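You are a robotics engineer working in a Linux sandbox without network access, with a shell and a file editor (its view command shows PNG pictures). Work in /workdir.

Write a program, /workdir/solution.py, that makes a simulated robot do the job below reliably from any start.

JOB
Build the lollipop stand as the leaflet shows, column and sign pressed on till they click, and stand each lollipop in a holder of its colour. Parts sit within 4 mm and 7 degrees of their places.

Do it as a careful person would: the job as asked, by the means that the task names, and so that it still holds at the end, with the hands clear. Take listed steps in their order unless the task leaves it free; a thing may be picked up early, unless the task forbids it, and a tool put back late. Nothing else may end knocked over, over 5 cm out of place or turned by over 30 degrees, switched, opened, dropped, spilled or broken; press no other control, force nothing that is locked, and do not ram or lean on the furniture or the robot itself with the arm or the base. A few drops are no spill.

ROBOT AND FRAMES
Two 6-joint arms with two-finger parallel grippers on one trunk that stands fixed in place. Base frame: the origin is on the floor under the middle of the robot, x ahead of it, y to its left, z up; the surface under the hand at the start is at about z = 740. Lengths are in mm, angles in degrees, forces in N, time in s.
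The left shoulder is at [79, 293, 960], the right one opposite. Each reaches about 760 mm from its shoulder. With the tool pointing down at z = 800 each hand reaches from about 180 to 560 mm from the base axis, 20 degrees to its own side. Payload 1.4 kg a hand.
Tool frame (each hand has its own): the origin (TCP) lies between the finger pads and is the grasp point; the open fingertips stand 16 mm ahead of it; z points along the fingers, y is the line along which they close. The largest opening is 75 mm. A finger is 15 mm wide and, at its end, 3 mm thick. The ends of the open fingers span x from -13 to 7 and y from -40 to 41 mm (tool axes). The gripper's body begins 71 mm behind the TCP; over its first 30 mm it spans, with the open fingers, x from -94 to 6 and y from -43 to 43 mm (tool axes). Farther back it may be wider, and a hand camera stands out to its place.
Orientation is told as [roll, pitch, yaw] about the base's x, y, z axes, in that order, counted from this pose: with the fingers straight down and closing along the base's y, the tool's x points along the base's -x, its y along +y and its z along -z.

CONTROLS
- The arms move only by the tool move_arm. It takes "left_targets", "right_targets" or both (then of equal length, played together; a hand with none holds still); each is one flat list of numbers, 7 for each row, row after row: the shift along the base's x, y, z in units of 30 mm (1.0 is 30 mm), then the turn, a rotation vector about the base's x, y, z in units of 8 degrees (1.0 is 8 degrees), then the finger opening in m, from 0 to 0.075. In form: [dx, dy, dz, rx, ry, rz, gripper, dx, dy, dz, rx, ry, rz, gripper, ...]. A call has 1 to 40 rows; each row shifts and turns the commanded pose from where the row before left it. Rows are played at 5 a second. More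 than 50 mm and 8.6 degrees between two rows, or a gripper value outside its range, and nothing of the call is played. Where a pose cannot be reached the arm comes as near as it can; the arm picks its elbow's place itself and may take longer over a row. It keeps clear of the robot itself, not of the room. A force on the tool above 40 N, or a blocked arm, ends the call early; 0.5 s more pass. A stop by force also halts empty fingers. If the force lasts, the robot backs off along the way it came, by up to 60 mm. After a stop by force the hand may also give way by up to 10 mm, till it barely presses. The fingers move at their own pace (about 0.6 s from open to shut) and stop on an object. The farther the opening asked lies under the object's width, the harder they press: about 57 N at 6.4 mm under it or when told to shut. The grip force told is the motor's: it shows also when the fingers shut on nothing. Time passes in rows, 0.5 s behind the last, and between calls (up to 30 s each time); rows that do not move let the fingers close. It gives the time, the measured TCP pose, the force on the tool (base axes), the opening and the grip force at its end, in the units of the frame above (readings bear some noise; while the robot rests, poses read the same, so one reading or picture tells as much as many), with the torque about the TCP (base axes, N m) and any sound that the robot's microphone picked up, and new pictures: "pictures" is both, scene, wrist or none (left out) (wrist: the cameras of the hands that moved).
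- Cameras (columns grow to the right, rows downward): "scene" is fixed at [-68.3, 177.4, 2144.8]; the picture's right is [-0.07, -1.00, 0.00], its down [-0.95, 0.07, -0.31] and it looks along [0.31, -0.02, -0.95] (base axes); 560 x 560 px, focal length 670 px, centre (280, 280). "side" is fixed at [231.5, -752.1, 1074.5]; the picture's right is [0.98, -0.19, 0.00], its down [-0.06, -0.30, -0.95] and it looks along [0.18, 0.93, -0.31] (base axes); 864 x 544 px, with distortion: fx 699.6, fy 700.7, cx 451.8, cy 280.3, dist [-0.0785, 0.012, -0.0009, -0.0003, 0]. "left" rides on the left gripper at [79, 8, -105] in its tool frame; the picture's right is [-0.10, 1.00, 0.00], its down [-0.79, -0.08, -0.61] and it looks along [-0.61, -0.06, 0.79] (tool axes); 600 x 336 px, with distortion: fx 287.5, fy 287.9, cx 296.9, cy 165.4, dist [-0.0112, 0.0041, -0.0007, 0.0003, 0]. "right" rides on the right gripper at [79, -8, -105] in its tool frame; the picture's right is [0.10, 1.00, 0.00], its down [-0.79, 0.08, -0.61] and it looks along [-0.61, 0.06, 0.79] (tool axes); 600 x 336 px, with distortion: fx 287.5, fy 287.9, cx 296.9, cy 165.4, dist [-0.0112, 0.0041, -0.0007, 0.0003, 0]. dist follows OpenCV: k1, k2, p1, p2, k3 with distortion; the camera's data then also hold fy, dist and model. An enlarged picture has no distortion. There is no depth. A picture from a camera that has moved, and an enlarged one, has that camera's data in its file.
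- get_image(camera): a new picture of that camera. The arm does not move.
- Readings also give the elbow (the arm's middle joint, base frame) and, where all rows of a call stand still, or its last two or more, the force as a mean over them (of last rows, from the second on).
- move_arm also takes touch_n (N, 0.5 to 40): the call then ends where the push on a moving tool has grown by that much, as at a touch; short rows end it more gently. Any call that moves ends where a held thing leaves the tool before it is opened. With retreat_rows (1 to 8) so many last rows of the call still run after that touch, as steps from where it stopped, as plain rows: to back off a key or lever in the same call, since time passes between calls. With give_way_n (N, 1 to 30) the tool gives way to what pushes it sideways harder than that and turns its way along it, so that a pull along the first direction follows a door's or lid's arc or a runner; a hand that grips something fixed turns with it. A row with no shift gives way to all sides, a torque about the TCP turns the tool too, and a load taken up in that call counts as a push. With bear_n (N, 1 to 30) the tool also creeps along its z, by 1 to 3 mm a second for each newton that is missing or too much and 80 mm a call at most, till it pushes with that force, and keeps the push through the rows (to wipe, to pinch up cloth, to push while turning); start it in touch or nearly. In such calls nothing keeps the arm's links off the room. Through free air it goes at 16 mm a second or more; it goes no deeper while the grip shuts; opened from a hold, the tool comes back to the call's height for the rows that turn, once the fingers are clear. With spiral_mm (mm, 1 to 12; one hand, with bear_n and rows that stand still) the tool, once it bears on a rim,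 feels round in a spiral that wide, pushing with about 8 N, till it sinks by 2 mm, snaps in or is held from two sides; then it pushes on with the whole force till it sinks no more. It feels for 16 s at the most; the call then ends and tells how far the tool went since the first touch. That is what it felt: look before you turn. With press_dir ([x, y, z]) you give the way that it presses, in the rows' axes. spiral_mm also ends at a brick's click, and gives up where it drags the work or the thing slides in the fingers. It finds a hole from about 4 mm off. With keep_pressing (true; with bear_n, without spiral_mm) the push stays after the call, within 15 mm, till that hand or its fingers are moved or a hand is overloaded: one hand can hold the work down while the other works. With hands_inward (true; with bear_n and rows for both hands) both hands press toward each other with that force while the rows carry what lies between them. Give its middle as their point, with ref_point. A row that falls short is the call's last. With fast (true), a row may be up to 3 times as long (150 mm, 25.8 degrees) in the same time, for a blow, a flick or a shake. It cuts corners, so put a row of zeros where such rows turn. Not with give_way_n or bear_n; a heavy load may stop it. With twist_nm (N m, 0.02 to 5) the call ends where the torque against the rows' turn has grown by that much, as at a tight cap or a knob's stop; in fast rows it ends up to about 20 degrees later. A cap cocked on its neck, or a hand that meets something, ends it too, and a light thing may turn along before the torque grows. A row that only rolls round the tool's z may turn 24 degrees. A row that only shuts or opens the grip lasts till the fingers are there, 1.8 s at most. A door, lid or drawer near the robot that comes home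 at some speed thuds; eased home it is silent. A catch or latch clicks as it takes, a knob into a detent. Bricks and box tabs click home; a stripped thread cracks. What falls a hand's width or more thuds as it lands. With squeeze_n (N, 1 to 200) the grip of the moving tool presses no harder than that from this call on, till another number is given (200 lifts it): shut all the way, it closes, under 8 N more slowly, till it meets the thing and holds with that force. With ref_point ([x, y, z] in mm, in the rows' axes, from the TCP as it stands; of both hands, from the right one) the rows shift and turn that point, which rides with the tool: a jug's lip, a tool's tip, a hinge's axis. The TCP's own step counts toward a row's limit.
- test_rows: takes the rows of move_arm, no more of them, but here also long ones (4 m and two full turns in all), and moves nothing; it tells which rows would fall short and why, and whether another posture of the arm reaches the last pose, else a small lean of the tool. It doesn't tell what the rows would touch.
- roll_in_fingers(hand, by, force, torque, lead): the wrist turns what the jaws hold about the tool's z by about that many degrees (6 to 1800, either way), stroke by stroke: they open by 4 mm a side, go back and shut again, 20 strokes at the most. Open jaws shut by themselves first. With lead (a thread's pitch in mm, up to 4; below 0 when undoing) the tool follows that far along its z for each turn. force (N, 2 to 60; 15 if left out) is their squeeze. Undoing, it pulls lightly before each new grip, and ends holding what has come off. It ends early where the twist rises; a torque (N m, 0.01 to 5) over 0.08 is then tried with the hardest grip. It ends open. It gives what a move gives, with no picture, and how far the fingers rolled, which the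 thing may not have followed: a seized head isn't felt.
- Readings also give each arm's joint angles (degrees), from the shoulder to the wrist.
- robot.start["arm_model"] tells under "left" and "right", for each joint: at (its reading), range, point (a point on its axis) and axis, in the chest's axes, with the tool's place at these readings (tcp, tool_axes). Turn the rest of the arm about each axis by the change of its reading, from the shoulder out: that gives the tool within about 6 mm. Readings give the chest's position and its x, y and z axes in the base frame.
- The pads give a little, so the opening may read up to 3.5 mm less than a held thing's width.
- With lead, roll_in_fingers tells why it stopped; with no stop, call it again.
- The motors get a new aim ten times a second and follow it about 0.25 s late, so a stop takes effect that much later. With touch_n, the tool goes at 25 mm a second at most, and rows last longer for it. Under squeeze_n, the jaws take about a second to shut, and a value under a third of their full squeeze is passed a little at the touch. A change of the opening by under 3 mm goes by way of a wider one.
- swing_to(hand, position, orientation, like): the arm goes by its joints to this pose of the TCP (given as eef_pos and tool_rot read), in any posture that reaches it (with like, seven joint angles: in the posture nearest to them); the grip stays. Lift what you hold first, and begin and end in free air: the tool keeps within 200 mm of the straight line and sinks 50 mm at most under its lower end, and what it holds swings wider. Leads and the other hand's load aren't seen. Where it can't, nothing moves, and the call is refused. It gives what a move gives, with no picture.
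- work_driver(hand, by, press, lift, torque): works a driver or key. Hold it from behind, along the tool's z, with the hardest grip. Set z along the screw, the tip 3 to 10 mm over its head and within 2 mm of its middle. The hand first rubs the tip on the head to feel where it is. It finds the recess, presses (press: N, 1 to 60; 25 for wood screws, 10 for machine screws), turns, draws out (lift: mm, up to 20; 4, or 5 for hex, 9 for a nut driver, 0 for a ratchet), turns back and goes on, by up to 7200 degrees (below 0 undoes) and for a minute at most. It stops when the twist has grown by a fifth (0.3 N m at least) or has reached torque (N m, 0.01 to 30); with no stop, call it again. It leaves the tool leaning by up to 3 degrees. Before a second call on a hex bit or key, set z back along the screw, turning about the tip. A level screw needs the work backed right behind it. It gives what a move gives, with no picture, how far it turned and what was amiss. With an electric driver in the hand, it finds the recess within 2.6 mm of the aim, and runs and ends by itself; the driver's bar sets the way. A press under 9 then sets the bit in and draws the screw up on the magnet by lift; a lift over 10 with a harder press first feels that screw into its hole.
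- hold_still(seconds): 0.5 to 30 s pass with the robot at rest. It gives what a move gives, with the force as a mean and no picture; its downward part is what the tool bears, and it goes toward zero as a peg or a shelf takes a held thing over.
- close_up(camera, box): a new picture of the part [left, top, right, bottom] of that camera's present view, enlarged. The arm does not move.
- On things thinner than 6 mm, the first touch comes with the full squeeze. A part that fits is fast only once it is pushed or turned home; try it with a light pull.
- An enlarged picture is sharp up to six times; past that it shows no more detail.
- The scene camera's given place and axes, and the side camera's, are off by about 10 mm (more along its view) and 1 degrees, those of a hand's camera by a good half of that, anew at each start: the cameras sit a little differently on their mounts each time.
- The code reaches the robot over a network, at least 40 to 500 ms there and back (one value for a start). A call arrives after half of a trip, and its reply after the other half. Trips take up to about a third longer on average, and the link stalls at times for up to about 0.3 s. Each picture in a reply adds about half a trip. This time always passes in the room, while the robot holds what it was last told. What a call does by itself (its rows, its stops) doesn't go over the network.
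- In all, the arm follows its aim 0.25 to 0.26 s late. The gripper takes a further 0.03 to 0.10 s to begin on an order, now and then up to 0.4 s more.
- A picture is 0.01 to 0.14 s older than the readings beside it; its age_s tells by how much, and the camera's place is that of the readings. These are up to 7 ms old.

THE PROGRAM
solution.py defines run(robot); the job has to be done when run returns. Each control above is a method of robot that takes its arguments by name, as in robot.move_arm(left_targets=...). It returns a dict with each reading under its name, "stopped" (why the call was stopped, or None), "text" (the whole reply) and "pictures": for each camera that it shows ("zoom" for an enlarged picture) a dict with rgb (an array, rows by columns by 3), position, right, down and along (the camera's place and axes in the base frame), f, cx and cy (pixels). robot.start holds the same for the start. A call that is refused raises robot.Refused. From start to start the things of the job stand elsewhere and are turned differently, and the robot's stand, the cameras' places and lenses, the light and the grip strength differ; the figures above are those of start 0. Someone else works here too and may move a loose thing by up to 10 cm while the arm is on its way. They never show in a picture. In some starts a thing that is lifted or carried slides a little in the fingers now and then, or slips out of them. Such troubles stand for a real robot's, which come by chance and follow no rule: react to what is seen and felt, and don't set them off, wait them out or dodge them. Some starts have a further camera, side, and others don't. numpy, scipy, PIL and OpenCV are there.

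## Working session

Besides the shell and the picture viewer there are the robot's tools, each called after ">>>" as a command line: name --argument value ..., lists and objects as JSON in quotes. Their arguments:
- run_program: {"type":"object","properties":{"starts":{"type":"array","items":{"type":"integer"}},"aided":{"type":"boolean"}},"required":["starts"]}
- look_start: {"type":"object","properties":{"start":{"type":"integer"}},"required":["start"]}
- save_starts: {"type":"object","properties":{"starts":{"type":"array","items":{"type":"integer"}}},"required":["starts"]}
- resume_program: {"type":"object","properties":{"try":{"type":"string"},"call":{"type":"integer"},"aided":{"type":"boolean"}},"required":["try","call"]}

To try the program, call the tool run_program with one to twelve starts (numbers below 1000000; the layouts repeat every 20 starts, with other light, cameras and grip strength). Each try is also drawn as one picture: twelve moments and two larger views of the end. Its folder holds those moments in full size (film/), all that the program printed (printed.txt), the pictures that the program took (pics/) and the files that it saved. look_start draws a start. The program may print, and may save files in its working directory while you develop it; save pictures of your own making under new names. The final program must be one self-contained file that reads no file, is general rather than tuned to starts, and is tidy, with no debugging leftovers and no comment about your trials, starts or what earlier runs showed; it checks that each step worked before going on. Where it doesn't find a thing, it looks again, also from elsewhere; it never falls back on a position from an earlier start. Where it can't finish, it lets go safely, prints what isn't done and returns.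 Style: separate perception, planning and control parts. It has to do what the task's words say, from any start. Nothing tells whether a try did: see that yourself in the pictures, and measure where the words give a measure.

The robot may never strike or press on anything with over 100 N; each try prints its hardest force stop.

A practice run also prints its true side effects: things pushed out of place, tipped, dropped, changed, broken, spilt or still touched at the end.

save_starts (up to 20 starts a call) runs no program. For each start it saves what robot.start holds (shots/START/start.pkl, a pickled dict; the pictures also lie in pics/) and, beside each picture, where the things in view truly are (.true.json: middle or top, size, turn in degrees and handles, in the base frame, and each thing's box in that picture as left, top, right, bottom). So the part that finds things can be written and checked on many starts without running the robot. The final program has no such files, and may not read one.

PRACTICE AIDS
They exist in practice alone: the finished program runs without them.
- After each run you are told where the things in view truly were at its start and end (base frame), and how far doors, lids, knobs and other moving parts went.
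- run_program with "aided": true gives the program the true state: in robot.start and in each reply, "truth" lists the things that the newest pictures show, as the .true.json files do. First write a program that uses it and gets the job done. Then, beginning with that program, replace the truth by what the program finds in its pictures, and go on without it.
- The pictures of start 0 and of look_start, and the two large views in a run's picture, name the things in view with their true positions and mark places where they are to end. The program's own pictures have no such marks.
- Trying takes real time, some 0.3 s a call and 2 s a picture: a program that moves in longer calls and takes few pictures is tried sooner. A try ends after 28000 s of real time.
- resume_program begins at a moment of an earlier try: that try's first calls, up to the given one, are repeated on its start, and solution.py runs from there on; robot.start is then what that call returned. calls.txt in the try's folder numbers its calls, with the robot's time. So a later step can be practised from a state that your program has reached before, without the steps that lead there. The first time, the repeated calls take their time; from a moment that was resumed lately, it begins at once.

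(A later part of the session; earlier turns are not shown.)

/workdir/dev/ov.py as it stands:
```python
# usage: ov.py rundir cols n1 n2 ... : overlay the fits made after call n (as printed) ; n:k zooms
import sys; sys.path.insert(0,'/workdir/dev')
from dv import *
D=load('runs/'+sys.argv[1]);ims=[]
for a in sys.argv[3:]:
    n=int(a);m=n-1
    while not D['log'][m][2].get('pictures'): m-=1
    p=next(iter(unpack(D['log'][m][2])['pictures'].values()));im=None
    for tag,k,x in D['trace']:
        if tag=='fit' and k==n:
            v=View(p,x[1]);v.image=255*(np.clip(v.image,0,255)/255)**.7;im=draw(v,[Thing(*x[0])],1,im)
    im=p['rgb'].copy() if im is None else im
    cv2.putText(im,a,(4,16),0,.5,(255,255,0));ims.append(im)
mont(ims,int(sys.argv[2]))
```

>>> run_program --starts '[22,24,29,34,48,51,55,56,58,46]' --aided true

```text
start 22: the program ran to its end; ended at 830 s after 367 calls; force stops 0; side effects: none; picture: runs/018_start22/film.png
truly, at the start (base frame, mm): large stand tier middle [517.0, 324.0, 752.0], turned -89.0 degrees; small stand tier middle [682.0, -147.0, 752.0], turned 74.0 degrees; cherry lollipop middle [401.0, -192.0, 748.0], turned -89.0 degrees; apple lollipop middle [337.0, 178.0, 748.0], turned -122.0 degrees; cherry lollipop middle [345.0, 489.0, 748.0], turned -87.0 degrees; apple lollipop middle [474.0, 445.0, 748.0], turned -82.0 degrees; cherry lollipop middle [484.0, -91.0, 748.0], turned -111.0 degrees; apple lollipop middle [355.0, 419.0, 748.0], turned -91.0 degrees; cherry lollipop middle [303.0, -247.0, 748.0], turned -88.0 degrees; apple lollipop middle [478.0, -316.0, 748.0], turned -95.0 degrees; grape lollipop middle [370.0, -123.0, 748.0], turned -119.0 degrees; grape lollipop middle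 [315.0, 283.0, 748.0], turned -49.0 degrees; grape lollipop middle [365.0, -32.0, 748.0], turned -125.0 degrees; grape lollipop middle [366.0, 363.0, 748.0], turned -81.0 degrees; stand column middle [526.0, 528.0, 806.0], turned 146.0 degrees; stand sign middle [544.0, -195.0, 802.0], turned 112.0 degrees
truly, at the end (base frame, mm): large stand tier middle [485.0, 120.0, 768.0], turned -90.0 degrees; small stand tier middle [682.0, -147.0, 752.0], turned 74.0 degrees; cherry lollipop middle [401.0, -192.0, 748.0], turned -89.0 degrees; apple lollipop middle [337.0, 178.0, 748.0], turned -122.0 degrees; cherry lollipop middle [345.0, 489.0, 748.0], turned -87.0 degrees; apple lollipop middle [474.0, 445.0, 748.0], turned -82.0 degrees; cherry lollipop middle [556.0, 122.0, 808.0], turned 7.0 degrees; apple lollipop middle [355.0, 419.0, 748.0], turned -91.0 degrees; cherry lollipop middle [303.0, -247.0, 748.0], turned -88.0 degrees; apple lollipop middle [478.0, -316.0, 748.0], turned -95.0 degrees; grape lollipop middle [370.0, -123.0, 748.0], turned -119.0 degrees; grape lollipop middle [315.0, 283.0, 748.0], turned -49.0 degrees; grape lollipop middle [365.0, -32.0, 748.0], turned -125.0 degrees; grape lollipop middle [366.0, 363.0, 748.0], turned -81.0 degrees; stand column middle [485.0, 120.0, 846.0], turned 89.0 degrees; stand sign middle [544.0, -195.0, 802.0], turned 112.0 degrees
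remaining 14 setbacks [(42, 'the large tier slipped out of the fingers'), (43, 'the left arm stopped in row 1 (left hand): the hel'), (56, 'the large tier is not where it was'), (189, 'the red lollipop does not go into its holder'), (251, 'the left arm does not get to its pose'), (275, "a pose is out of the right arm's reach"), (366, 'the red lollipop does not stand in its holder')] real 1092

start 24: the program ran to its end; ended at 1264 s after 586 calls; force stops 0; side effects: none; picture: runs/018_start24/film.png
truly, at the start (base frame, mm): large stand tier middle [424.0, 280.0, 752.0], turned -101.0 degrees; small stand tier middle [429.0, -172.0, 752.0], turned 60.0 degrees; cherry lollipop middle [229.0, -231.0, 748.0], turned -88.0 degrees; apple lollipop middle [214.0, 152.0, 748.0], turned -122.0 degrees; cherry lollipop middle [239.0, 423.0, 748.0], turned -98.0 degrees; apple lollipop middle [387.0, 440.0, 748.0], turned -96.0 degrees; cherry lollipop middle [217.0, -32.0, 748.0], turned -59.0 degrees; apple lollipop middle [215.0, 367.0, 748.0], turned -97.0 degrees; cherry lollipop middle [308.0, -285.0, 748.0], turned -99.0 degrees; apple lollipop middle [252.0, -401.0, 748.0], turned -100.0 degrees; grape lollipop middle [217.0, -182.0, 748.0], turned -84.0 degrees; grape lollipop middle [244.0, 253.0, 748.0], turned -73.0 degrees; grape lollipop middle [378.0, -45.0, 748.0], turned -95.0 degrees; grape lollipop middle [240.0, 313.0, 748.0], turned -90.0 degrees; stand column middle [510.0, 473.0, 806.0], turned -110.0 degrees; stand sign middle [432.0, -323.0, 802.0], turned -147.0 degrees
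truly, at the end (base frame, mm): large stand tier middle [385.0, 70.0, 768.0], turned -90.0 degrees; small stand tier middle [385.0, 70.0, 882.0], turned 88.0 degrees; cherry lollipop middle [314.0, 72.0, 808.0], turned -21.0 degrees; apple lollipop middle [435.0, 119.0, 808.0], turned -131.0 degrees; cherry lollipop middle [458.0, 66.0, 808.0], turned -112.0 degrees; apple lollipop middle [331.0, 119.0, 808.0], turned -132.0 degrees; cherry lollipop middle [385.0, 140.0, 808.0], turned -92.0 degrees; apple lollipop middle [332.0, 16.0, 808.0], turned -132.0 degrees; cherry lollipop middle [387.0, -5.0, 808.0], turned -61.0 degrees; apple lollipop middle [436.0, 21.0, 808.0], turned 38.0 degrees; grape lollipop middle [359.0, 43.0, 922.0], turned -33.0 degrees; grape lollipop middle [361.0, 99.0, 922.0], turned -95.0 degrees; grape lollipop middle [413.0, 44.0, 922.0], turned -44.0 degrees; grape lollipop middle [413.0, 94.0, 922.0], turned -122.0 degrees; stand column middle [385.0, 70.0, 846.0], turned -90.0 degrees; stand sign middle [385.0, 70.0, 956.0], turned -89.0 degrees
remaining 0 setbacks [] real 1685

start 29: the program ran to its end; ended at 1336 s after 565 calls; force stops 0; side effects: none; picture: runs/018_start29/film.png
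truly, at the start (base frame, mm): large stand tier middle [516.0, 543.0, 752.0], turned 116.0 degrees; small stand tier middle [230.0, 134.0, 752.0], turned -5.0 degrees; cherry lollipop middle [383.0, -82.0, 748.0], turned -76.0 degrees; apple lollipop middle [275.0, 242.0, 748.0], turned -71.0 degrees; cherry lollipop middle [312.0, 477.0, 748.0], turned -79.0 degrees; apple lollipop middle [331.0, 564.0, 748.0], turned -79.0 degrees; cherry lollipop middle [221.0, 10.0, 748.0], turned -103.0 degrees; apple lollipop middle [260.0, 419.0, 748.0], turned -99.0 degrees; cherry lollipop middle [389.0, -211.0, 748.0], turned -57.0 degrees; apple lollipop middle [259.0, -234.0, 748.0], turned -90.0 degrees; grape lollipop middle [269.0, -109.0, 748.0], turned -96.0 degrees; grape lollipop middle [360.0, 319.0, 748.0], turned -67.0 degrees; grape lollipop middle [380.0, 8.0, 748.0], turned -96.0 degrees; grape lollipop middle [224.0, 321.0, 748.0], turned -103.0 degrees; stand column middle [234.0, 626.0, 806.0], turned -150.0 degrees; stand sign middle [529.0, -236.0, 802.0], turned 151.0 degrees
truly, at the end (base frame, mm): large stand tier middle [385.0, 120.0, 768.0], turned 90.0 degrees; small stand tier middle [385.0, 120.0, 882.0], turned 0.0 degrees; cherry lollipop middle [388.0, 46.0, 808.0], turned -71.0 degrees; apple lollipop middle [434.0, 170.0, 808.0], turned -70.0 degrees; cherry lollipop middle [388.0, 191.0, 808.0], turned -101.0 degrees; apple lollipop middle [433.0, 67.0, 808.0], turned -99.0 degrees; cherry lollipop middle [457.0, 120.0, 808.0], turned -110.0 degrees; apple lollipop middle [335.0, 173.0, 808.0], turned -80.0 degrees; cherry lollipop middle [315.0, 121.0, 808.0], turned -20.0 degrees; apple lollipop middle [337.0, 68.0, 808.0],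 turned -50.0 degrees; grape lollipop middle [354.0, 95.0, 922.0], turned -29.0 degrees; grape lollipop middle [410.0, 148.0, 922.0], turned -101.0 degrees; grape lollipop middle [412.0, 95.0, 922.0], turned -100.0 degrees; grape lollipop middle [353.0, 147.0, 922.0], turned -100.0 degrees; stand column middle [385.0, 120.0, 846.0], turned 180.0 degrees; stand sign middle [385.0, 120.0, 956.0], turned 179.0 degrees
remaining 0 setbacks [(523, 'the sign is not where it was')] real 1795

start 34: the program ran to its end; ended at 1509 s after 719 calls; force stops 0; side effects: none; picture: runs/018_start34/film.png
truly, at the start (base frame, mm): large stand tier middle [531.0, 287.0, 752.0], turned -88.0 degrees; small stand tier middle [584.0, -90.0, 752.0], turned 17.0 degrees; cherry lollipop middle [387.0, -223.0, 748.0], turned -80.0 degrees; apple lollipop middle [316.0, 170.0, 748.0], turned -122.0 degrees; cherry lollipop middle [339.0, 430.0, 748.0], turned -104.0 degrees; apple lollipop middle [378.0, 527.0, 748.0], turned -119.0 degrees; cherry lollipop middle [430.0, -45.0, 748.0], turned -82.0 degrees; apple lollipop middle [350.0, 365.0, 748.0], turned -95.0 degrees; cherry lollipop middle [304.0, -307.0, 748.0], turned -93.0 degrees; apple lollipop middle [425.0, -378.0, 748.0], turned -125.0 degrees; grape lollipop middle [348.0, -163.0, 748.0], turned -86.0 degrees; grape lollipop middle [380.0, 261.0, 748.0], turned -89.0 degrees; grape lollipop middle [310.0, -10.0, 748.0], turned -66.0 degrees; grape lollipop middle [369.0, 307.0, 748.0], turned -90.0 degrees; stand column middle [446.0, 450.0, 806.0], turned 85.0 degrees; stand sign middle [466.0, -147.0, 802.0], turned -21.0 degrees
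truly, at the end (base frame, mm): large stand tier middle [485.0, 70.0, 768.0], turned -91.0 degrees; small stand tier middle [485.0, 70.0, 882.0], turned 90.0 degrees; cherry lollipop middle [487.0, -2.0, 808.0], turned -60.0 degrees; apple lollipop middle [434.0, 16.0, 808.0], turned -130.0 degrees; cherry lollipop middle [487.0, 140.0, 808.0], turned -110.0 degrees; apple lollipop middle [436.0, 120.0, 808.0], turned -80.0 degrees; cherry lollipop middle [555.0, 69.0, 808.0], turned -120.0 degrees; apple lollipop middle [534.0, 121.0, 808.0], turned -131.0 degrees; cherry lollipop middle [412.0, 70.0, 808.0], turned -19.0 degrees; apple lollipop middle [533.0, 19.0, 808.0], turned -50.0 degrees; grape lollipop middle [459.0, 40.0, 922.0], turned -58.0 degrees; grape lollipop middle [515.0, 96.0, 922.0], turned -113.0 degrees; grape lollipop middle [516.0, 40.0, 922.0], turned -130.0 degrees; grape lollipop middle [459.0, 98.0, 922.0], turned -109.0 degrees; stand column middle [485.0, 70.0, 846.0], turned 90.0 degrees; stand sign middle [485.0, 70.0, 956.0], turned -1.0 degrees
remaining 0 setbacks [(410, 'the green lollipop does not go into its holder')] real 1880

start 48: the program ran to its end; ended at 1426 s after 622 calls; force stops 0; side effects: none; picture: runs/018_start48/film.png
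truly, at the start (base frame, mm): large stand tier middle [513.0, 572.0, 752.0], turned 80.0 degrees; small stand tier middle [464.0, -47.0, 752.0], turned -52.0 degrees; cherry lollipop middle [424.0, -159.0, 748.0], turned -96.0 degrees; apple lollipop middle [289.0, 274.0, 748.0], turned -80.0 degrees; cherry lollipop middle [292.0, 538.0, 748.0], turned -87.0 degrees; apple lollipop middle [316.0, 604.0, 748.0], turned -92.0 degrees; cherry lollipop middle [284.0, 119.0, 748.0], turned -111.0 degrees; apple lollipop middle [252.0, 473.0, 748.0], turned -85.0 degrees; cherry lollipop middle [273.0, -168.0, 748.0], turned -62.0 degrees; apple lollipop middle [348.0, -282.0, 748.0], turned -64.0 degrees; grape lollipop middle [259.0, -84.0, 748.0], turned -116.0 degrees; grape lollipop middle [409.0, 380.0, 748.0], turned -119.0 degrees; grape lollipop middle [319.0, 14.0, 748.0], turned -81.0 degrees; grape lollipop middle [291.0, 386.0, 748.0], turned -77.0 degrees; stand column middle [277.0, 657.0, 806.0], turned -63.0 degrees; stand sign middle [451.0, -303.0, 802.0], turned -165.0 degrees
truly, at the end (base frame, mm): large stand tier middle [435.0, 170.0, 768.0], turned 90.0 degrees; small stand tier middle [435.0, 170.0, 882.0], turned 1.0 degrees; cherry lollipop middle [436.0, 94.0, 808.0], turned -59.0 degrees; apple lollipop middle [382.0, 220.0, 808.0], turned -79.0 degrees; cherry lollipop middle [433.0, 241.0, 808.0], turned -99.0 degrees; apple lollipop middle [484.0, 219.0, 808.0], turned -79.0 degrees; cherry lollipop middle [507.0, 167.0, 808.0], turned -110.0 degrees; apple lollipop middle [486.0, 117.0, 808.0], turned -119.0 degrees; cherry lollipop middle [362.0, 167.0, 808.0], turned -19.0 degrees; apple lollipop middle [383.0, 115.0, 808.0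], turned 0.0 degrees; grape lollipop middle [409.0, 198.0, 922.0], turned -89.0 degrees; grape lollipop middle [462.0, 140.0, 922.0], turned -120.0 degrees; grape lollipop middle [465.0, 196.0, 922.0], turned -81.0 degrees; grape lollipop middle [409.0, 139.0, 922.0], turned -120.0 degrees; stand column middle [435.0, 170.0, 846.0], turned -91.0 degrees; stand sign middle [435.0, 170.0, 956.0], turned -90.0 degrees
remaining 0 setbacks [(567, 'the sign is not where it was')] real 1770

start 51: the program ran to its end; ended at 1153 s after 574 calls; force stops 0; side effects: none; picture: runs/018_start51/film.png
truly, at the start (base frame, mm): large stand tier middle [501.0, 217.0, 752.0], turned -94.0 degrees; small stand tier middle [478.0, -200.0, 752.0], turned 124.0 degrees; cherry lollipop middle [271.0, -283.0, 748.0], turned -85.0 degrees; apple lollipop middle [287.0, 123.0, 748.0], turned -115.0 degrees; cherry lollipop middle [322.0, 378.0, 748.0], turned -104.0 degrees; apple lollipop middle [306.0, 483.0, 748.0], turned -75.0 degrees; cherry lollipop middle [258.0, -36.0, 748.0], turned -88.0 degrees; apple lollipop middle [336.0, 314.0, 748.0], turned -85.0 degrees; cherry lollipop middle [305.0, -339.0, 748.0], turned -99.0 degrees; apple lollipop middle [325.0, -437.0, 748.0], turned -71.0 degrees; grape lollipop middle [307.0, -102.0, 748.0], turned -95.0 degrees; grape lollipop middle [299.0, 197.0, 748.0], turned -102.0 degrees; grape lollipop middle [255.0, -162.0, 748.0], turned -78.0 degrees; grape lollipop middle [320.0, 255.0, 748.0], turned -84.0 degrees; stand column middle [450.0, 344.0, 806.0], turned -83.0 degrees; stand sign middle [476.0, -410.0, 802.0], turned -133.0 degrees
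truly, at the end (base frame, mm): large stand tier middle [435.0, 20.0, 768.0], turned -90.0 degrees; small stand tier middle [435.0, 20.0, 882.0], turned 92.0 degrees; cherry lollipop middle [438.0, -55.0, 808.0], turned -61.0 degrees; apple lollipop middle [382.0, 71.0, 808.0], turned -82.0 degrees; cherry lollipop middle [437.0, 92.0, 808.0], turned -112.0 degrees; apple lollipop middle [383.0, -34.0, 808.0], turned 168.0 degrees; cherry lollipop middle [505.0, 23.0, 808.0], turned -111.0 degrees; apple lollipop middle [486.0, 73.0, 808.0], turned -132.0 degrees; cherry lollipop middle [359.0, 22.0, 808.0], turned -12.0 degrees; apple lollipop middle [486.0, -28.0, 808.0], turned -52.0 degrees; grape lollipop middle [466.0, -5.0, 922.0], turned -64.0 degrees; grape lollipop middle [464.0, 51.0, 922.0], turned -111.0 degrees; grape lollipop middle [407.0, -6.0, 922.0], turned -60.0 degrees; grape lollipop middle [405.0, 45.0, 922.0], turned -122.0 degrees; stand column middle [435.0, 20.0, 846.0], turned -90.0 degrees; stand sign middle [435.0, 20.0, 956.0], turned -90.0 degrees
remaining 0 setbacks [] real 1550

start 55: the program ran to its end; ended at 1453 s after 670 calls; force stops 0; side effects: none; picture: runs/018_start55/film.png
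truly, at the start (base frame, mm): large stand tier middle [526.0, 410.0, 752.0], turned -95.0 degrees; small stand tier middle [540.0, -19.0, 752.0], turned 113.0 degrees; cherry lollipop middle [415.0, -124.0, 748.0], turned -95.0 degrees; apple lollipop middle [314.0, 226.0, 748.0], turned -112.0 degrees; cherry lollipop middle [317.0, 526.0, 748.0], turned -87.0 degrees; apple lollipop middle [405.0, 621.0, 748.0], turned -129.0 degrees; cherry lollipop middle [328.0, 92.0, 748.0], turned -63.0 degrees; apple lollipop middle [362.0, 473.0, 748.0], turned -81.0 degrees; cherry lollipop middle [364.0, -180.0, 748.0], turned -79.0 degrees; apple lollipop middle [310.0, -260.0, 748.0], turned -110.0 degrees; grape lollipop middle [408.0, -55.0, 748.0], turned -93.0 degrees; grape lollipop middle [356.0, 295.0, 748.0], turned -92.0 degrees; grape lollipop middle [388.0, 8.0, 748.0], turned -100.0 degrees; grape lollipop middle [301.0, 415.0, 748.0], turned -83.0 degrees; stand column middle [478.0, 540.0, 806.0], turned -90.0 degrees; stand sign middle [511.0, -183.0, 802.0], turned -164.0 degrees
truly, at the end (base frame, mm): large stand tier middle [485.0, 170.0, 768.0], turned -90.0 degrees; small stand tier middle [485.0, 171.0, 882.0], turned 90.0 degrees; cherry lollipop middle [485.0, 242.0, 808.0], turned -2.0 degrees; apple lollipop middle [537.0, 218.0, 808.0], turned -132.0 degrees; cherry lollipop middle [557.0, 167.0, 808.0], turned -121.0 degrees; apple lollipop middle [536.0, 115.0, 808.0], turned -102.0 degrees; cherry lollipop middle [411.0, 172.0, 808.0], turned -164.0 degrees; apple lollipop middle [433.0, 219.0, 808.0], turned -132.0 degrees; cherry lollipop middle [482.0, 96.0, 808.0], turned -51.0 degrees; apple lollipop middle [434.0, 122.0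, 808.0], turned -42.0 degrees; grape lollipop middle [456.0, 195.0, 922.0], turned -82.0 degrees; grape lollipop middle [456.0, 139.0, 922.0], turned -113.0 degrees; grape lollipop middle [513.0, 139.0, 922.0], turned -114.0 degrees; grape lollipop middle [514.0, 196.0, 922.0], turned -93.0 degrees; stand column middle [485.0, 170.0, 846.0], turned -90.0 degrees; stand sign middle [485.0, 170.0, 956.0], turned -90.0 degrees
remaining 0 setbacks [(209, 'the red is not where it was'), (225, 'the left arm does not get to its pose'), (251, 'the right arm stopped in row 27 (left hand): the h'), (624, 'the stand is not seen')] real 1828

start 56: the program ran to its end; ended at 1277 s after 598 calls; force stops 0; side effects: none; picture: runs/018_start56/film.png
truly, at the start (base frame, mm): large stand tier middle [541.0, 191.0, 752.0], turned 124.0 degrees; small stand tier middle [580.0, -203.0, 752.0], turned 63.0 degrees; cherry lollipop middle [377.0, -334.0, 748.0], turned -83.0 degrees; apple lollipop middle [333.0, -2.0, 748.0], turned -95.0 degrees; cherry lollipop middle [343.0, 328.0, 748.0], turned -105.0 degrees; apple lollipop middle [345.0, 408.0, 748.0], turned -113.0 degrees; cherry lollipop middle [413.0, -157.0, 748.0], turned -89.0 degrees; apple lollipop middle [330.0, 261.0, 748.0], turned -95.0 degrees; cherry lollipop middle [372.0, -407.0, 748.0], turned -91.0 degrees; apple lollipop middle [444.0, -495.0, 748.0], turned -60.0 degrees; grape lollipop middle [368.0, -267.0, 748.0], turned -70.0 degrees; grape lollipop middle [327.0, 86.0, 748.0], turned -58.0 degrees; grape lollipop middle [355.0, -207.0, 748.0], turned -86.0 degrees; grape lollipop middle [311.0, 200.0, 748.0], turned -96.0 degrees; stand column middle [562.0, 366.0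, 806.0], turned 160.0 degrees; stand sign middle [475.0, -341.0, 802.0], turned 132.0 degrees
truly, at the end (base frame, mm): large stand tier middle [485.0, -30.0, 768.0], turned 180.0 degrees; small stand tier middle [485.0, -30.0, 882.0], turned 89.0 degrees; cherry lollipop middle [415.0, -30.0, 808.0], turned -29.0 degrees; apple lollipop middle [539.0, -82.0, 808.0], turned -49.0 degrees; cherry lollipop middle [484.0, 39.0, 808.0], turned -89.0 degrees; apple lollipop middle [432.0, 19.0, 808.0], turned -79.0 degrees; cherry lollipop middle [487.0, -105.0, 808.0], turned -69.0 degrees; apple lollipop middle [533.0, 21.0, 808.0], turned -128.0 degrees; cherry lollipop middle [560.0, -28.0, 808.0], turned -17.0 degrees; apple lollipop middle [433.0, -84.0, 808.0], turned -98.0 degrees; grape lollipop middle [459.0, -58.0, 922.0], turned -59.0 degrees; grape lollipop middle [513.0, -62.0, 922.0], turned -59.0 degrees; grape lollipop middle [512.0, -4.0, 922.0], turned -60.0 degrees; grape lollipop middle [458.0, 2.0, 922.0], turned -85.0 degrees; stand column middle [485.0, -30.0, 846.0], turned 179.0 degrees; stand sign middle [485.0, -30.0, 956.0], turned 179.0 degrees
remaining 0 setbacks [] real 1633

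start 58: the program ran to its end; ended at 1363 s after 606 calls; force stops 0; side effects: none; picture: runs/018_start58/film.png
truly, at the start (base frame, mm): large stand tier middle [530.0, 260.0, 752.0], turned 18.0 degrees; small stand tier middle [484.0, -248.0, 752.0], turned -93.0 degrees; cherry lollipop middle [264.0, -281.0, 748.0], turned -72.0 degrees; apple lollipop middle [258.0, 129.0, 748.0], turned -100.0 degrees; cherry lollipop middle [266.0, 376.0, 748.0], turned -79.0 degrees; apple lollipop middle [363.0, 444.0, 748.0], turned -78.0 degrees; cherry lollipop middle [274.0, -66.0, 748.0], turned -123.0 degrees; apple lollipop middle [331.0, 313.0, 748.0], turned -94.0 degrees; cherry lollipop middle [281.0, -350.0, 748.0], turned -90.0 degrees; apple lollipop middle [350.0, -453.0, 748.0], turned -84.0 degrees; grape lollipop middle [357.0, -213.0, 748.0], turned -94.0 degrees; grape lollipop middle [305.0, 205.0, 748.0], turned -74.0 degrees; grape lollipop middle [397.0, -134.0, 748.0], turned -66.0 degrees; grape lollipop middle [269.0, 266.0, 748.0], turned -89.0 degrees; stand column middle [473.0, 426.0, 806.0], turned 131.0 degrees; stand sign middle [407.0, -386.0, 802.0], turned -39.0 degrees
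truly, at the end (base frame, mm): large stand tier middle [435.0, 20.0, 768.0], turned -1.0 degrees; small stand tier middle [435.0, 20.0, 882.0], turned -90.0 degrees; cherry lollipop middle [435.0, -50.0, 808.0], turned -70.0 degrees; apple lollipop middle [486.0, 69.0, 808.0], turned -140.0 degrees; cherry lollipop middle [506.0, 17.0, 808.0], turned -180.0 degrees; apple lollipop middle [384.0, 69.0, 808.0], turned -131.0 degrees; cherry lollipop middle [359.0, 21.0, 808.0], turned -20.0 degrees; apple lollipop middle [382.0, -35.0, 808.0], turned -140.0 degrees; cherry lollipop middle [437.0, 91.0, 808.0], turned -40.0 degrees; apple lollipop middle [484.0, -31.0, 808.0], turned 0.0 degrees; grape lollipop middle [405.0, -7.0, 922.0], turned -70.0 degrees; grape lollipop middle [409.0, 49.0, 922.0], turned -117.0 degrees; grape lollipop middle [463.0, -5.0, 922.0], turned -59.0 degrees; grape lollipop middle [463.0, 45.0, 922.0], turned -121.0 degrees; stand column middle [435.0, 20.0, 846.0], turned 89.0 degrees; stand sign middle [435.0, 20.0, 956.0], turned 0.0 degrees
remaining 0 setbacks [(351, 'the green was not found')] real 1717

start 46: the program ran to its end; ended at 1596 s after 807 calls; force stops 0; side effects: none; picture: runs/018_start46/film.png
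truly, at the start (base frame, mm): large stand tier middle [455.0, 192.0, 752.0], turned -170.0 degrees; small stand tier middle [484.0, -229.0, 752.0], turned 143.0 degrees; cherry lollipop middle [336.0, -345.0, 748.0], turned -91.0 degrees; apple lollipop middle [278.0, 101.0, 748.0], turned -95.0 degrees; cherry lollipop middle [239.0, 327.0, 748.0], turned -100.0 degrees; apple lollipop middle [383.0, 415.0, 748.0], turned -60.0 degrees; cherry lollipop middle [207.0, -133.0, 748.0], turned -59.0 degrees; apple lollipop middle [249.0, 267.0, 748.0], turned -80.0 degrees; cherry lollipop middle [204.0, -342.0, 748.0], turned -96.0 degrees; apple lollipop middle [376.0, -478.0, 748.0], turned -101.0 degrees; grape lollipop middle [275.0, -272.0, 748.0], turned -99.0 degrees; grape lollipop middle [235.0, 160.0, 748.0], turned -87.0 degrees; grape lollipop middle [252.0, -215.0, 748.0], turned -79.0 degrees; grape lollipop middle [276.0, 210.0, 748.0], turned -87.0 degrees; stand column middle [365.0, 340.0, 806.0], turned -82.0 degrees; stand sign middle [197.0, -550.0, 802.0], turned 114.0 degrees
truly, at the end (base frame, mm): large stand tier middle [385.0, -30.0, 768.0], turned 90.0 degrees; small stand tier middle [385.0, -30.0, 882.0], turned 90.0 degrees; cherry lollipop middle [384.0, -99.0, 808.0], turned -61.0 degrees; apple lollipop middle [333.0, 19.0, 808.0], turned -82.0 degrees; cherry lollipop middle [385.0, 40.0, 808.0], turned -113.0 degrees; apple lollipop middle [433.0, 23.0, 808.0], turned 138.0 degrees; cherry lollipop middle [310.0, -32.0, 808.0], turned -165.0 degrees; apple lollipop middle [333.0, -84.0, 808.0], turned -41.0 degrees; cherry lollipop middle [455.0, -27.0, 808.0], turned -60.0 degrees; apple lollipop middle [436.0, -78.0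, 808.0], turned -51.0 degrees; grape lollipop middle [415.0, -55.0, 922.0], turned -74.0 degrees; grape lollipop middle [356.0, -6.0, 922.0], turned -122.0 degrees; grape lollipop middle [355.0, -56.0, 922.0], turned -71.0 degrees; grape lollipop middle [413.0, -5.0, 922.0], turned -113.0 degrees; stand column middle [385.0, -30.0, 846.0], turned -90.0 degrees; stand sign middle [385.0, -30.0, 956.0], turned -180.0 degrees
remaining 0 setbacks [(448, 'the green lollipop does not go into its holder'), (556, 'the green lollipop does not go into its holder')] real 2023
```

```bash
cd /workdir; cat dev/pr.sh; dev/pr.sh 018_start22 30 400 150 | grep -v "observe\|review\|band\|settle" | head -150
```

```text
#!/bin/bash
# pr.sh run from to : trace lines
f=/workdir/runs/$1/trace.txt; [ -f $f ] || f=/workdir/runs/$1/printed.txt
grep -vE "^[0-9]+ (observe|review|band)" $f | awk -v a=$2 -v b=$3 '$1+0>=a && $1+0<=b' | sed -E 's/np.float64\(([0-9]+\.[0-9])[0-9]*\)/\1/g; s/ +/ /g; s/([0-9]\.[0-9][0-9])[0-9]+/\1/g' | cut -c1-${4:-150}
30 measure base 0.99 148 [10.65 11.18 3.8 ]
32 measure base 0.99 199 [ 0.98 0.1 -0.22]
32 ==== next large tier [507.01 338.33 740.17] None {'left': 0.0, 'right': 0.0}
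36 measure large tier 0.98 362 [-0.33 -0.22 -0.98]
38 measure large tier 0.97 461 [-0.41 1.28 -0.37]
41 closed 33.2 [ 4.21 0.45 26.98 1. ]
42 SETBACK the large tier slipped out of the fingers
43 SETBACK the left arm stopped in row 1 (left hand): the held thing left the tool; the commanded pose is now the measured one
44 reset [ 0.34 -0.39 0.36 0.08 -0.18 0.02]
51 ==== next large tier [512. 344. 740.3] None {'left': 0.0, 'right': 0.0}
54 measure large tier 0.98 364 [-3.24 0.56 -0.61]
56 measure large tier 0.13 66 [10.05 -5.33 -4.71]
56 SETBACK the large tier is not where it was
62 ==== next large tier [584. 302. 740.38] None {'left': 0.0, 'right': 0.0}
64 measure large tier 0.96 407 [-0.62 1.46 -0.2 ]
66 measure large tier 0.98 456 [-0.04 1.49 -0.14]
70 closed 33.7 [ 7.25 -0.57 24.37 1. ]
72 held 0.97 513 [ 0.05 2.18 -0.34 0.15 -0. -0.13]
78 ==== next large tier [591.53 300. 740.14] None {'left': 0.0, 'right': 0.0}
81 measure large tier 0.96 376 [ 1.09 -0.53 -0.37]
83 measure large tier 0.98 487 [-0.33 1.46 0.47]
86 closed 33.7 [ 5.33 0.56 25.1 1. ]
88 held 0.97 505 [ 1.23 2.1 -0.58 -0.04 0.07 -0.24]
90 held 0.97 503 [-0.03 -0.02 0. 0.02 0.02 -0. ]
91 stand base 0.98 220
93 held 0.97 508 [-0.1 -0.04 -0.33 0.02 0.01 -0.01]
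95 held 0.98 514 [ 0.01 0.01 0.01 -0. -0.02 -0. ]
95 stand base 0.0 0
99 engage [ 0.1 -0.76 1.73]
100 lowered [0.73 1.36 0.53] []
105 stand base 0.74 26
105 stand large tier 0.98 452
105 seated [ 0.07 0.13 0.1 -0.22 0.11 -0.07]
107 ==== next column [513.98 545.74 740.38] None {'left': 0.0, 'right': 0.0}
110 measure column 0.97 153 [-5.44 -0.89 -0.58]
112 measure column 0.99 208 [-1.07 1.48 0.34]
115 closed 33.2 [24.73 0.71 79.46 1. ]
117 held 0.99 153 [-2.05 1.35 0.13 -0.56 -0.06 -0. ]
119 held 0.97 150 [-0.02 0.11 -0.07 0.03 0.02 -0. ]
120 stand large tier 0.99 480
122 held 0.91 141 [-0.25 -0.03 0.15 0.02 0.04 -0. ]
124 held 0.91 157 [ 0.03 -0.01 0.05 -0.01 -0.03 -0.5 ]
124 stand large tier 0.99 138
127 engage [-0.1 0.65 -0.29]
128 lowered [0.06 0.38 0.59] ['snap']
133 stand large tier 0.93 228
133 stand column 0.95 191
133 seated [ 0.08 0.12 0.1 -0.16 0.21 -0.04]
135 ==== next red [518.82 -89.83 752.88] ('large tier', 0) {'left': 0.4, 'right': 14.4}
138 measure red 0.79 72 [ 4.38 -4.03 -0.44]
140 measure red 0.64 65 [2.73 1.7 0.21]
144 closed 24.6 [-1.01 1.01 11.79 1. ]
149 push 15.0 8.54
150 push 6.46 7.83
151 push -1.36 3.57
152 push -4.93 -0.02
154 ball [7.05 0.17 1.27] stick 20.23 -8.96 0.10 1.10
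154 swung 20.0 6
155 push 10.8 3.87
156 push 6.93 3.69
157 push 3.24 3.33
158 push -0.1 2.93
159 push -3.03 0.21
161 ball [7.38 0.17 1.08] stick 20.51 -9.33 0.11 1.05
161 swung 20.0 6
162 push 6.6 4.15
163 push 2.45 4.08
164 push -1.63 2.19
165 push -3.82 1.17
167 ball [7.56 0.16 0.82] stick 20.77 -9.21 0.09 1.00
167 swung 20.0 6
170 ball [1.4 0.27 4.45] stick 9.27 5.24 0.11 0.71
170 stand large tier 0.96 76
172 ball [2.24 0.3 3.82] stick 11.02 5.74 0.12 0.79
172 stand large tier 0.9 63
174 ball [2.24 0.3 3.81] stick 10.52 6.11 0.09 0.77
174 stand large tier 0.99 75
176 ball [0.91 0.25 5.3 ] stick 10.27 5.49 0.08 1.31
176 stand large tier 1.0 85
178 ball [1.07 0.26 5.02] stick 10.02 5.49 0.09 1.25
178 stand large tier 0.98 80
180 ball [1.07 0.26 5.02] stick 10.02 5.37 0.09 1.06
180 stand large tier 1.0 79
182 ball [1.25 0.26 5.12] stick 10.27 5.74 0.09 0.92
182 stand large tier 0.96 74
184 ball [1.16 0.26 5.07] stick 10.02 5.37 0.09 1.12
184 stand large tier 1.0 79
186 ball [1.25 0.26 5.12] stick 10.52 5.74 0.10 0.91
186 stand large tier 0.97 75
188 ball [1.25 0.26 5.12] stick 10.27 5.62 0.09 0.88
188 stand large tier 0.95 74
189 SETBACK the red lollipop does not go into its holder
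201 ==== next red [478. 268. 752.99] ('large tier', 0) {'left': 1.0, 'right': 14.8}
204 measure red 0.84 64 [-2.46 0.36 -0.05]
206 measure red 0.81 91 [-0.14 1.79 -0.1 ]
209 closed 24.7 [-5.14 -0.16 9.63 1. ]
213 push 2.4 20.6
214 push -18.2 2.01
215 push -20.21 0.48
217 ball [-3.12 -0. 9.73] stick 2.88 5.62 0.11 0.83
217 swung 20.0 6
218 push -1.8 5.21
219 push -7.01 4.65
220 push -11.66 4.48
221 push -16.14 2.44
222 push -18.58 2.1
223 push -20.68 0.31
225 ball [-1.94 0.01 9.26] stick 2.01 1.13 0.05 0.41
225 swung 20.0 6
227 push -4.0 3.46
228 push -7.46 3.04
229 push -10.5 2.99
230 push -13.49 2.85
231 push -16.33 2.62
232 push -18.95 1.67
234 ball [-1.61 0.01 9.07] stick 2.17 1.25 0.05 0.36
234 swung 20.0 6
238 ball [-1.51 0.01 9.5 ] stick 4.67 1.87 0.06 0.67
238 stand large tier 0.92 223
240 ball [-2.11 0.01 9.16] stick 4.42 2.12 0.07 0.63
240 stand large tier 0.93 218
242 ball [-2.79 0.02 9.15] stick 3.42 5.74 0.09 0.64
242 stand large tier 0.91 221
244 ball [-4.78 -0.06 11.39] stick 1.92 1.25 0.17 0.54
244 stand large tier 0.95 229
251 SETBACK the left arm does not get to its pose
262 ==== next red [388. 236. 754.07] ('large tier', 0) {'left': 1.1, 'right': 20.3}
265 measure red 0.88 78 [-0.59 0.09 -0.11]
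267 measure red 0.87 104 [-0.1 -0.25 -0.13]
271 closed 24.7 [-6.15 -0.61 5.78 1. ]
275 push -4.0 12.27
275 SETBACK a pose is out of the right arm's reach
278 reset [-0.24 2.91 2.27 0.79 0.96 -0.14]
289 ==== next red [442. 270. 754.07] ('large tier', 0) {'left': 1.4, 'right': 19.9}
292 measure red 0.86 74 [-0.5 -0.4 -0.11]
294 measure red 0.85 99 [ 1.1 1.58 -0.08]
298 closed 24.5 [-4.05 -0.09 7.09 1. ]
305 ==== next red [442.27 270. 754.07] ('large tier', 0) {'left': 0.4, 'right': 19.4}
308 measure red 0.84 62 [-3.33 3.31 -0.12]
310 measure red 0.84 97 [ 0.99 1.07 -0.16]
315 closed 24.4 [-4.8 0.34 7.24 1. ]
319 push -4.0 15.02
320 push -19.02 2.78
321 push -21.8 -2.15
323 ball [-1.92 0.01 7.03] stick -0.4 -6.11 0.11 0.64
323 swung 20.0 6
325 push -4.0 -0.91
327 ball [-2.67 0.01 7.73] stick -1.16 -6.49 0.11 0.60
327 swung 20.0 6
329 push -4.0 -1.19
```

View /workdir/runs/018_start22/film.png

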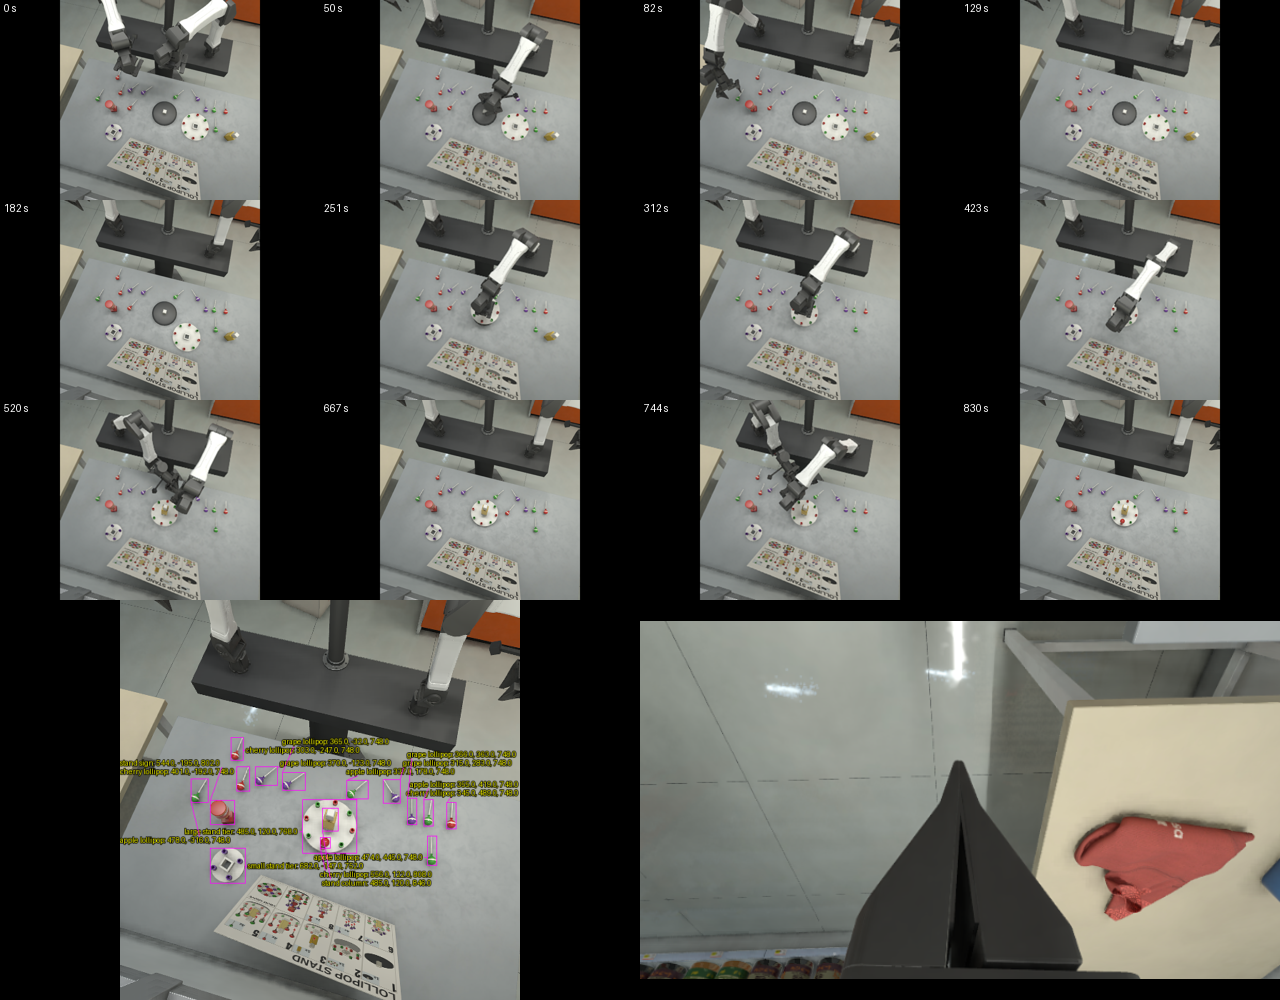

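```bash
cd /workdir; python dev/ov.py 018_start22 3 138 140 154 170 176 217 238 244 323; dev/pr.sh 018_start22 329 400 150 | head -50
```

```text
329 push -4.0 -1.19
331 ball [-1.92 0.01 7.03] stick 0.31 -6.86 0.11 0.59
331 swung 20.0 6
334 ball [-2.43 0.05 7.11] stick -2.44 2.87 0.16 0.58
334 stand large tier 0.95 226
336 ball [-2.25 0.05 7.21] stick -2.44 3.0 0.16 0.92
336 stand large tier 0.93 208
350 settle 14 1.27 [ 0.04 0.73 -0.61 0.61 0.09 -0.01]
351 dip [ 1.44 -0.3 6.7 ]
353 ball [-2.42 0.04 7.49] stick -2.19 3.25 0.14 1.19
353 stand large tier 0.94 207
353 settle 0 2.26 [-0.21 1.72 -2.95 1.81 0.49 0. ]
354 dip [ 3.7 -0.32 6.38]
356 ball [-1.84 0.07 6.69] stick -2.19 3.25 0.15 1.05
356 stand large tier 0.89 207
360 settle 4 0.57 [ 0.21 -0.55 -0.55 0.63 -0.24 0.09]
361 dip [-0.85 -1.17 -0.21]
362 down [-0. 1.3 -0.52]
363 stand large tier 0.95 235
363 mouth 0.74 0.02
366 stands 0.09
366 SETBACK the red lollipop does not stand in its holder
```

View /workdir/view/a.png

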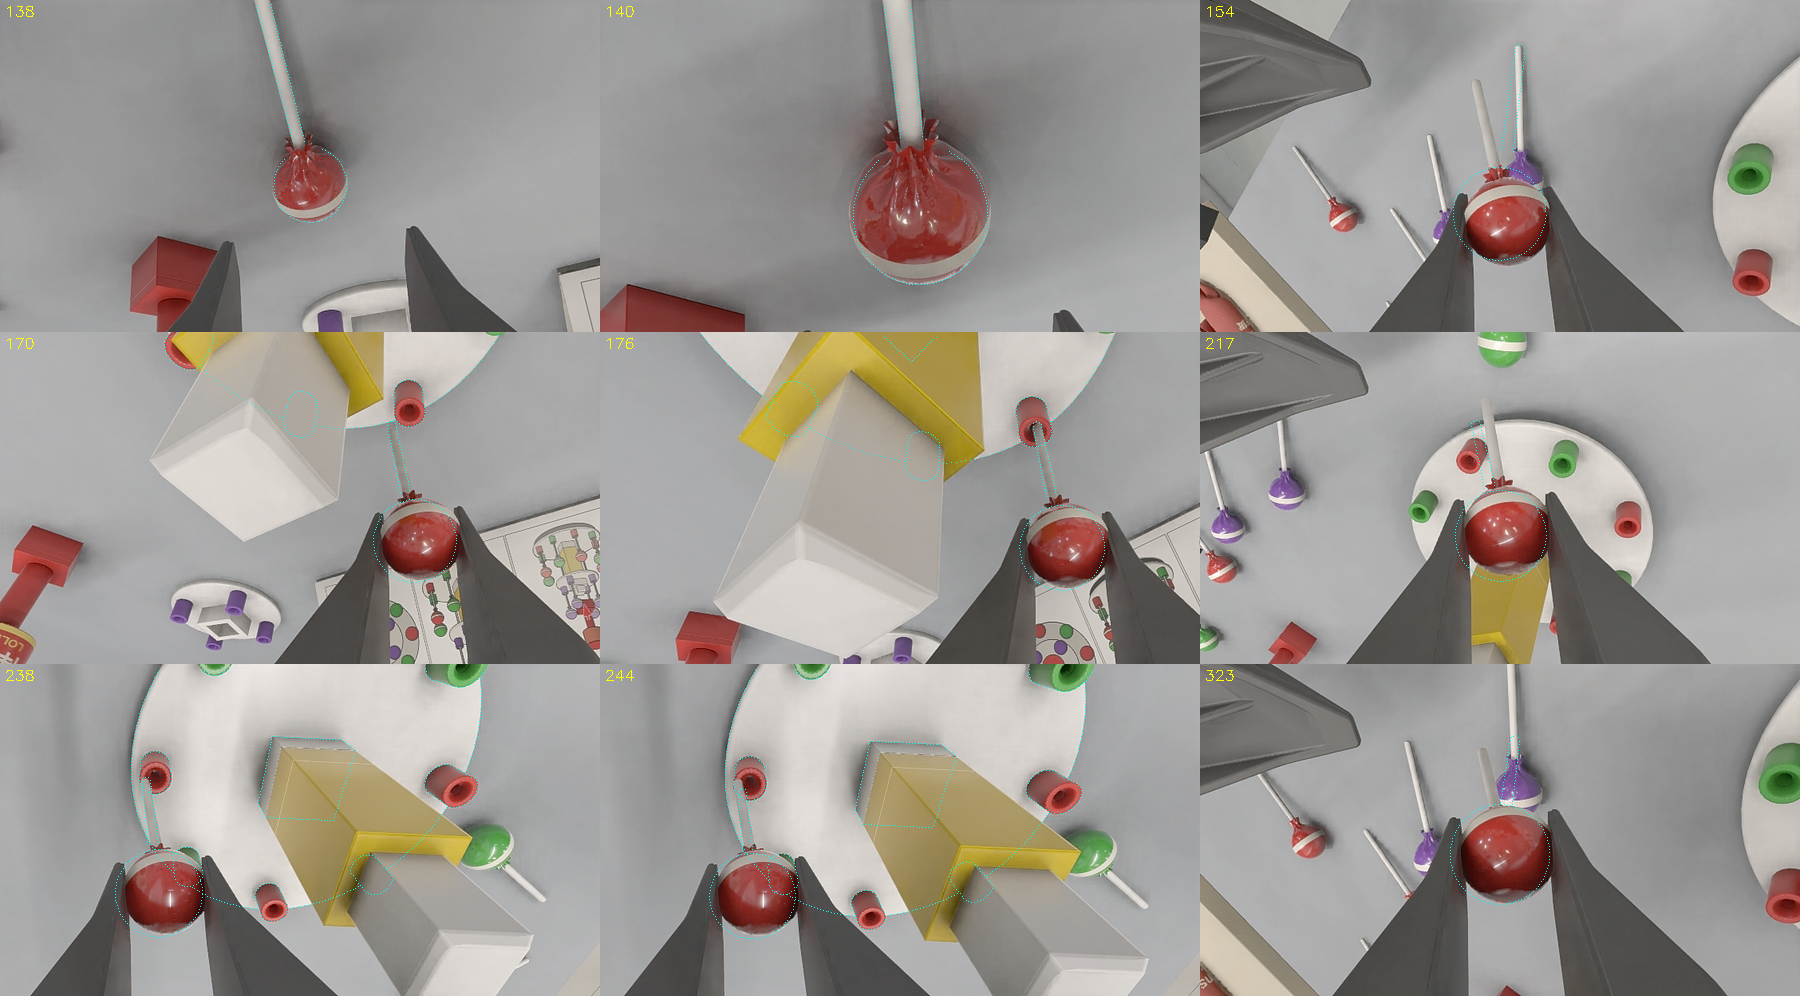

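```bash
cd /workdir; cat dev/ov.py; python dev/ov.py 018_start22 3 366 363 356; grep -h " stands " runs/01[568]*/trace.txt | awk '{print $3}' | sort -n | head -12 | tr '\n' ' '; for r in runs/01[568]*; do echo -n "$r "; grep " ball " $r/trace.txt | awk '{print $(NF-1)}' | sort -n | awk '{a[NR]=$1} END {printf "%.2f %.2f %.2f\n", a[1], a[int(NR/10)+1], a[int(NR/2)]}'; done
```

```text
# usage: ov.py rundir cols n1 n2 ... : overlay the fits made after call n (as printed) ; n:k zooms
import sys; sys.path.insert(0,'/workdir/dev')
from dv import *
D=load('runs/'+sys.argv[1]);ims=[]
for a in sys.argv[3:]:
    n=int(a);m=n-1
    while not D['log'][m][2].get('pictures'): m-=1
    p=next(iter(unpack(D['log'][m][2])['pictures'].values()));im=None
    for tag,k,x in D['trace']:
        if tag=='fit' and k==n:
            v=View(p,x[1]);v.image=255*(np.clip(v.image,0,255)/255)**.7;im=draw(v,[Thing(*x[0])],1,im)
    im=p['rgb'].copy() if im is None else im
    cv2.putText(im,a,(4,16),0,.5,(255,255,0));ims.append(im)
mont(ims,int(sys.argv[2]))
0.09923333 0.6910607 0.70383686 0.7248612 0.7400091 0.7450261 0.7521975 0.7535793 0.754237 0.75561905 0.75785273 0.7826026 runs/015_start0 0.18 0.23 0.28
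runs/015_start12 0.22 0.23 0.30
runs/015_start13 0.24 0.28 0.38
runs/015_start19 0.28 0.29 0.34
runs/015_start3 0.18 0.25 0.31
runs/015_start7 0.31 0.34 0.38
runs/016_start21 0.20 0.23 0.27
runs/016_start22 0.16 0.17 0.21
runs/016_start24 0.19 0.19 0.31
runs/016_start25 0.27 0.30 0.36
runs/016_start29 0.19 0.20 0.28
runs/016_start30 0.14 0.23 0.30
runs/016_start34 0.30 0.30 0.31
runs/016_start37 0.22 0.23 0.29
runs/018_start22 0.05 0.06 0.10
runs/018_start24 0.18 0.20 0.29
runs/018_start29 0.23 0.25 0.30
runs/018_start34 0.23 0.24 0.33
runs/018_start46 0.17 0.22 0.27
runs/018_start48 0.18 0.20 0.29
runs/018_start51 0.29 0.31 0.36
runs/018_start55 0.12 0.22 0.27
runs/018_start56 0.17 0.21 0.27
runs/018_start58 0.25 0.27 0.30
```

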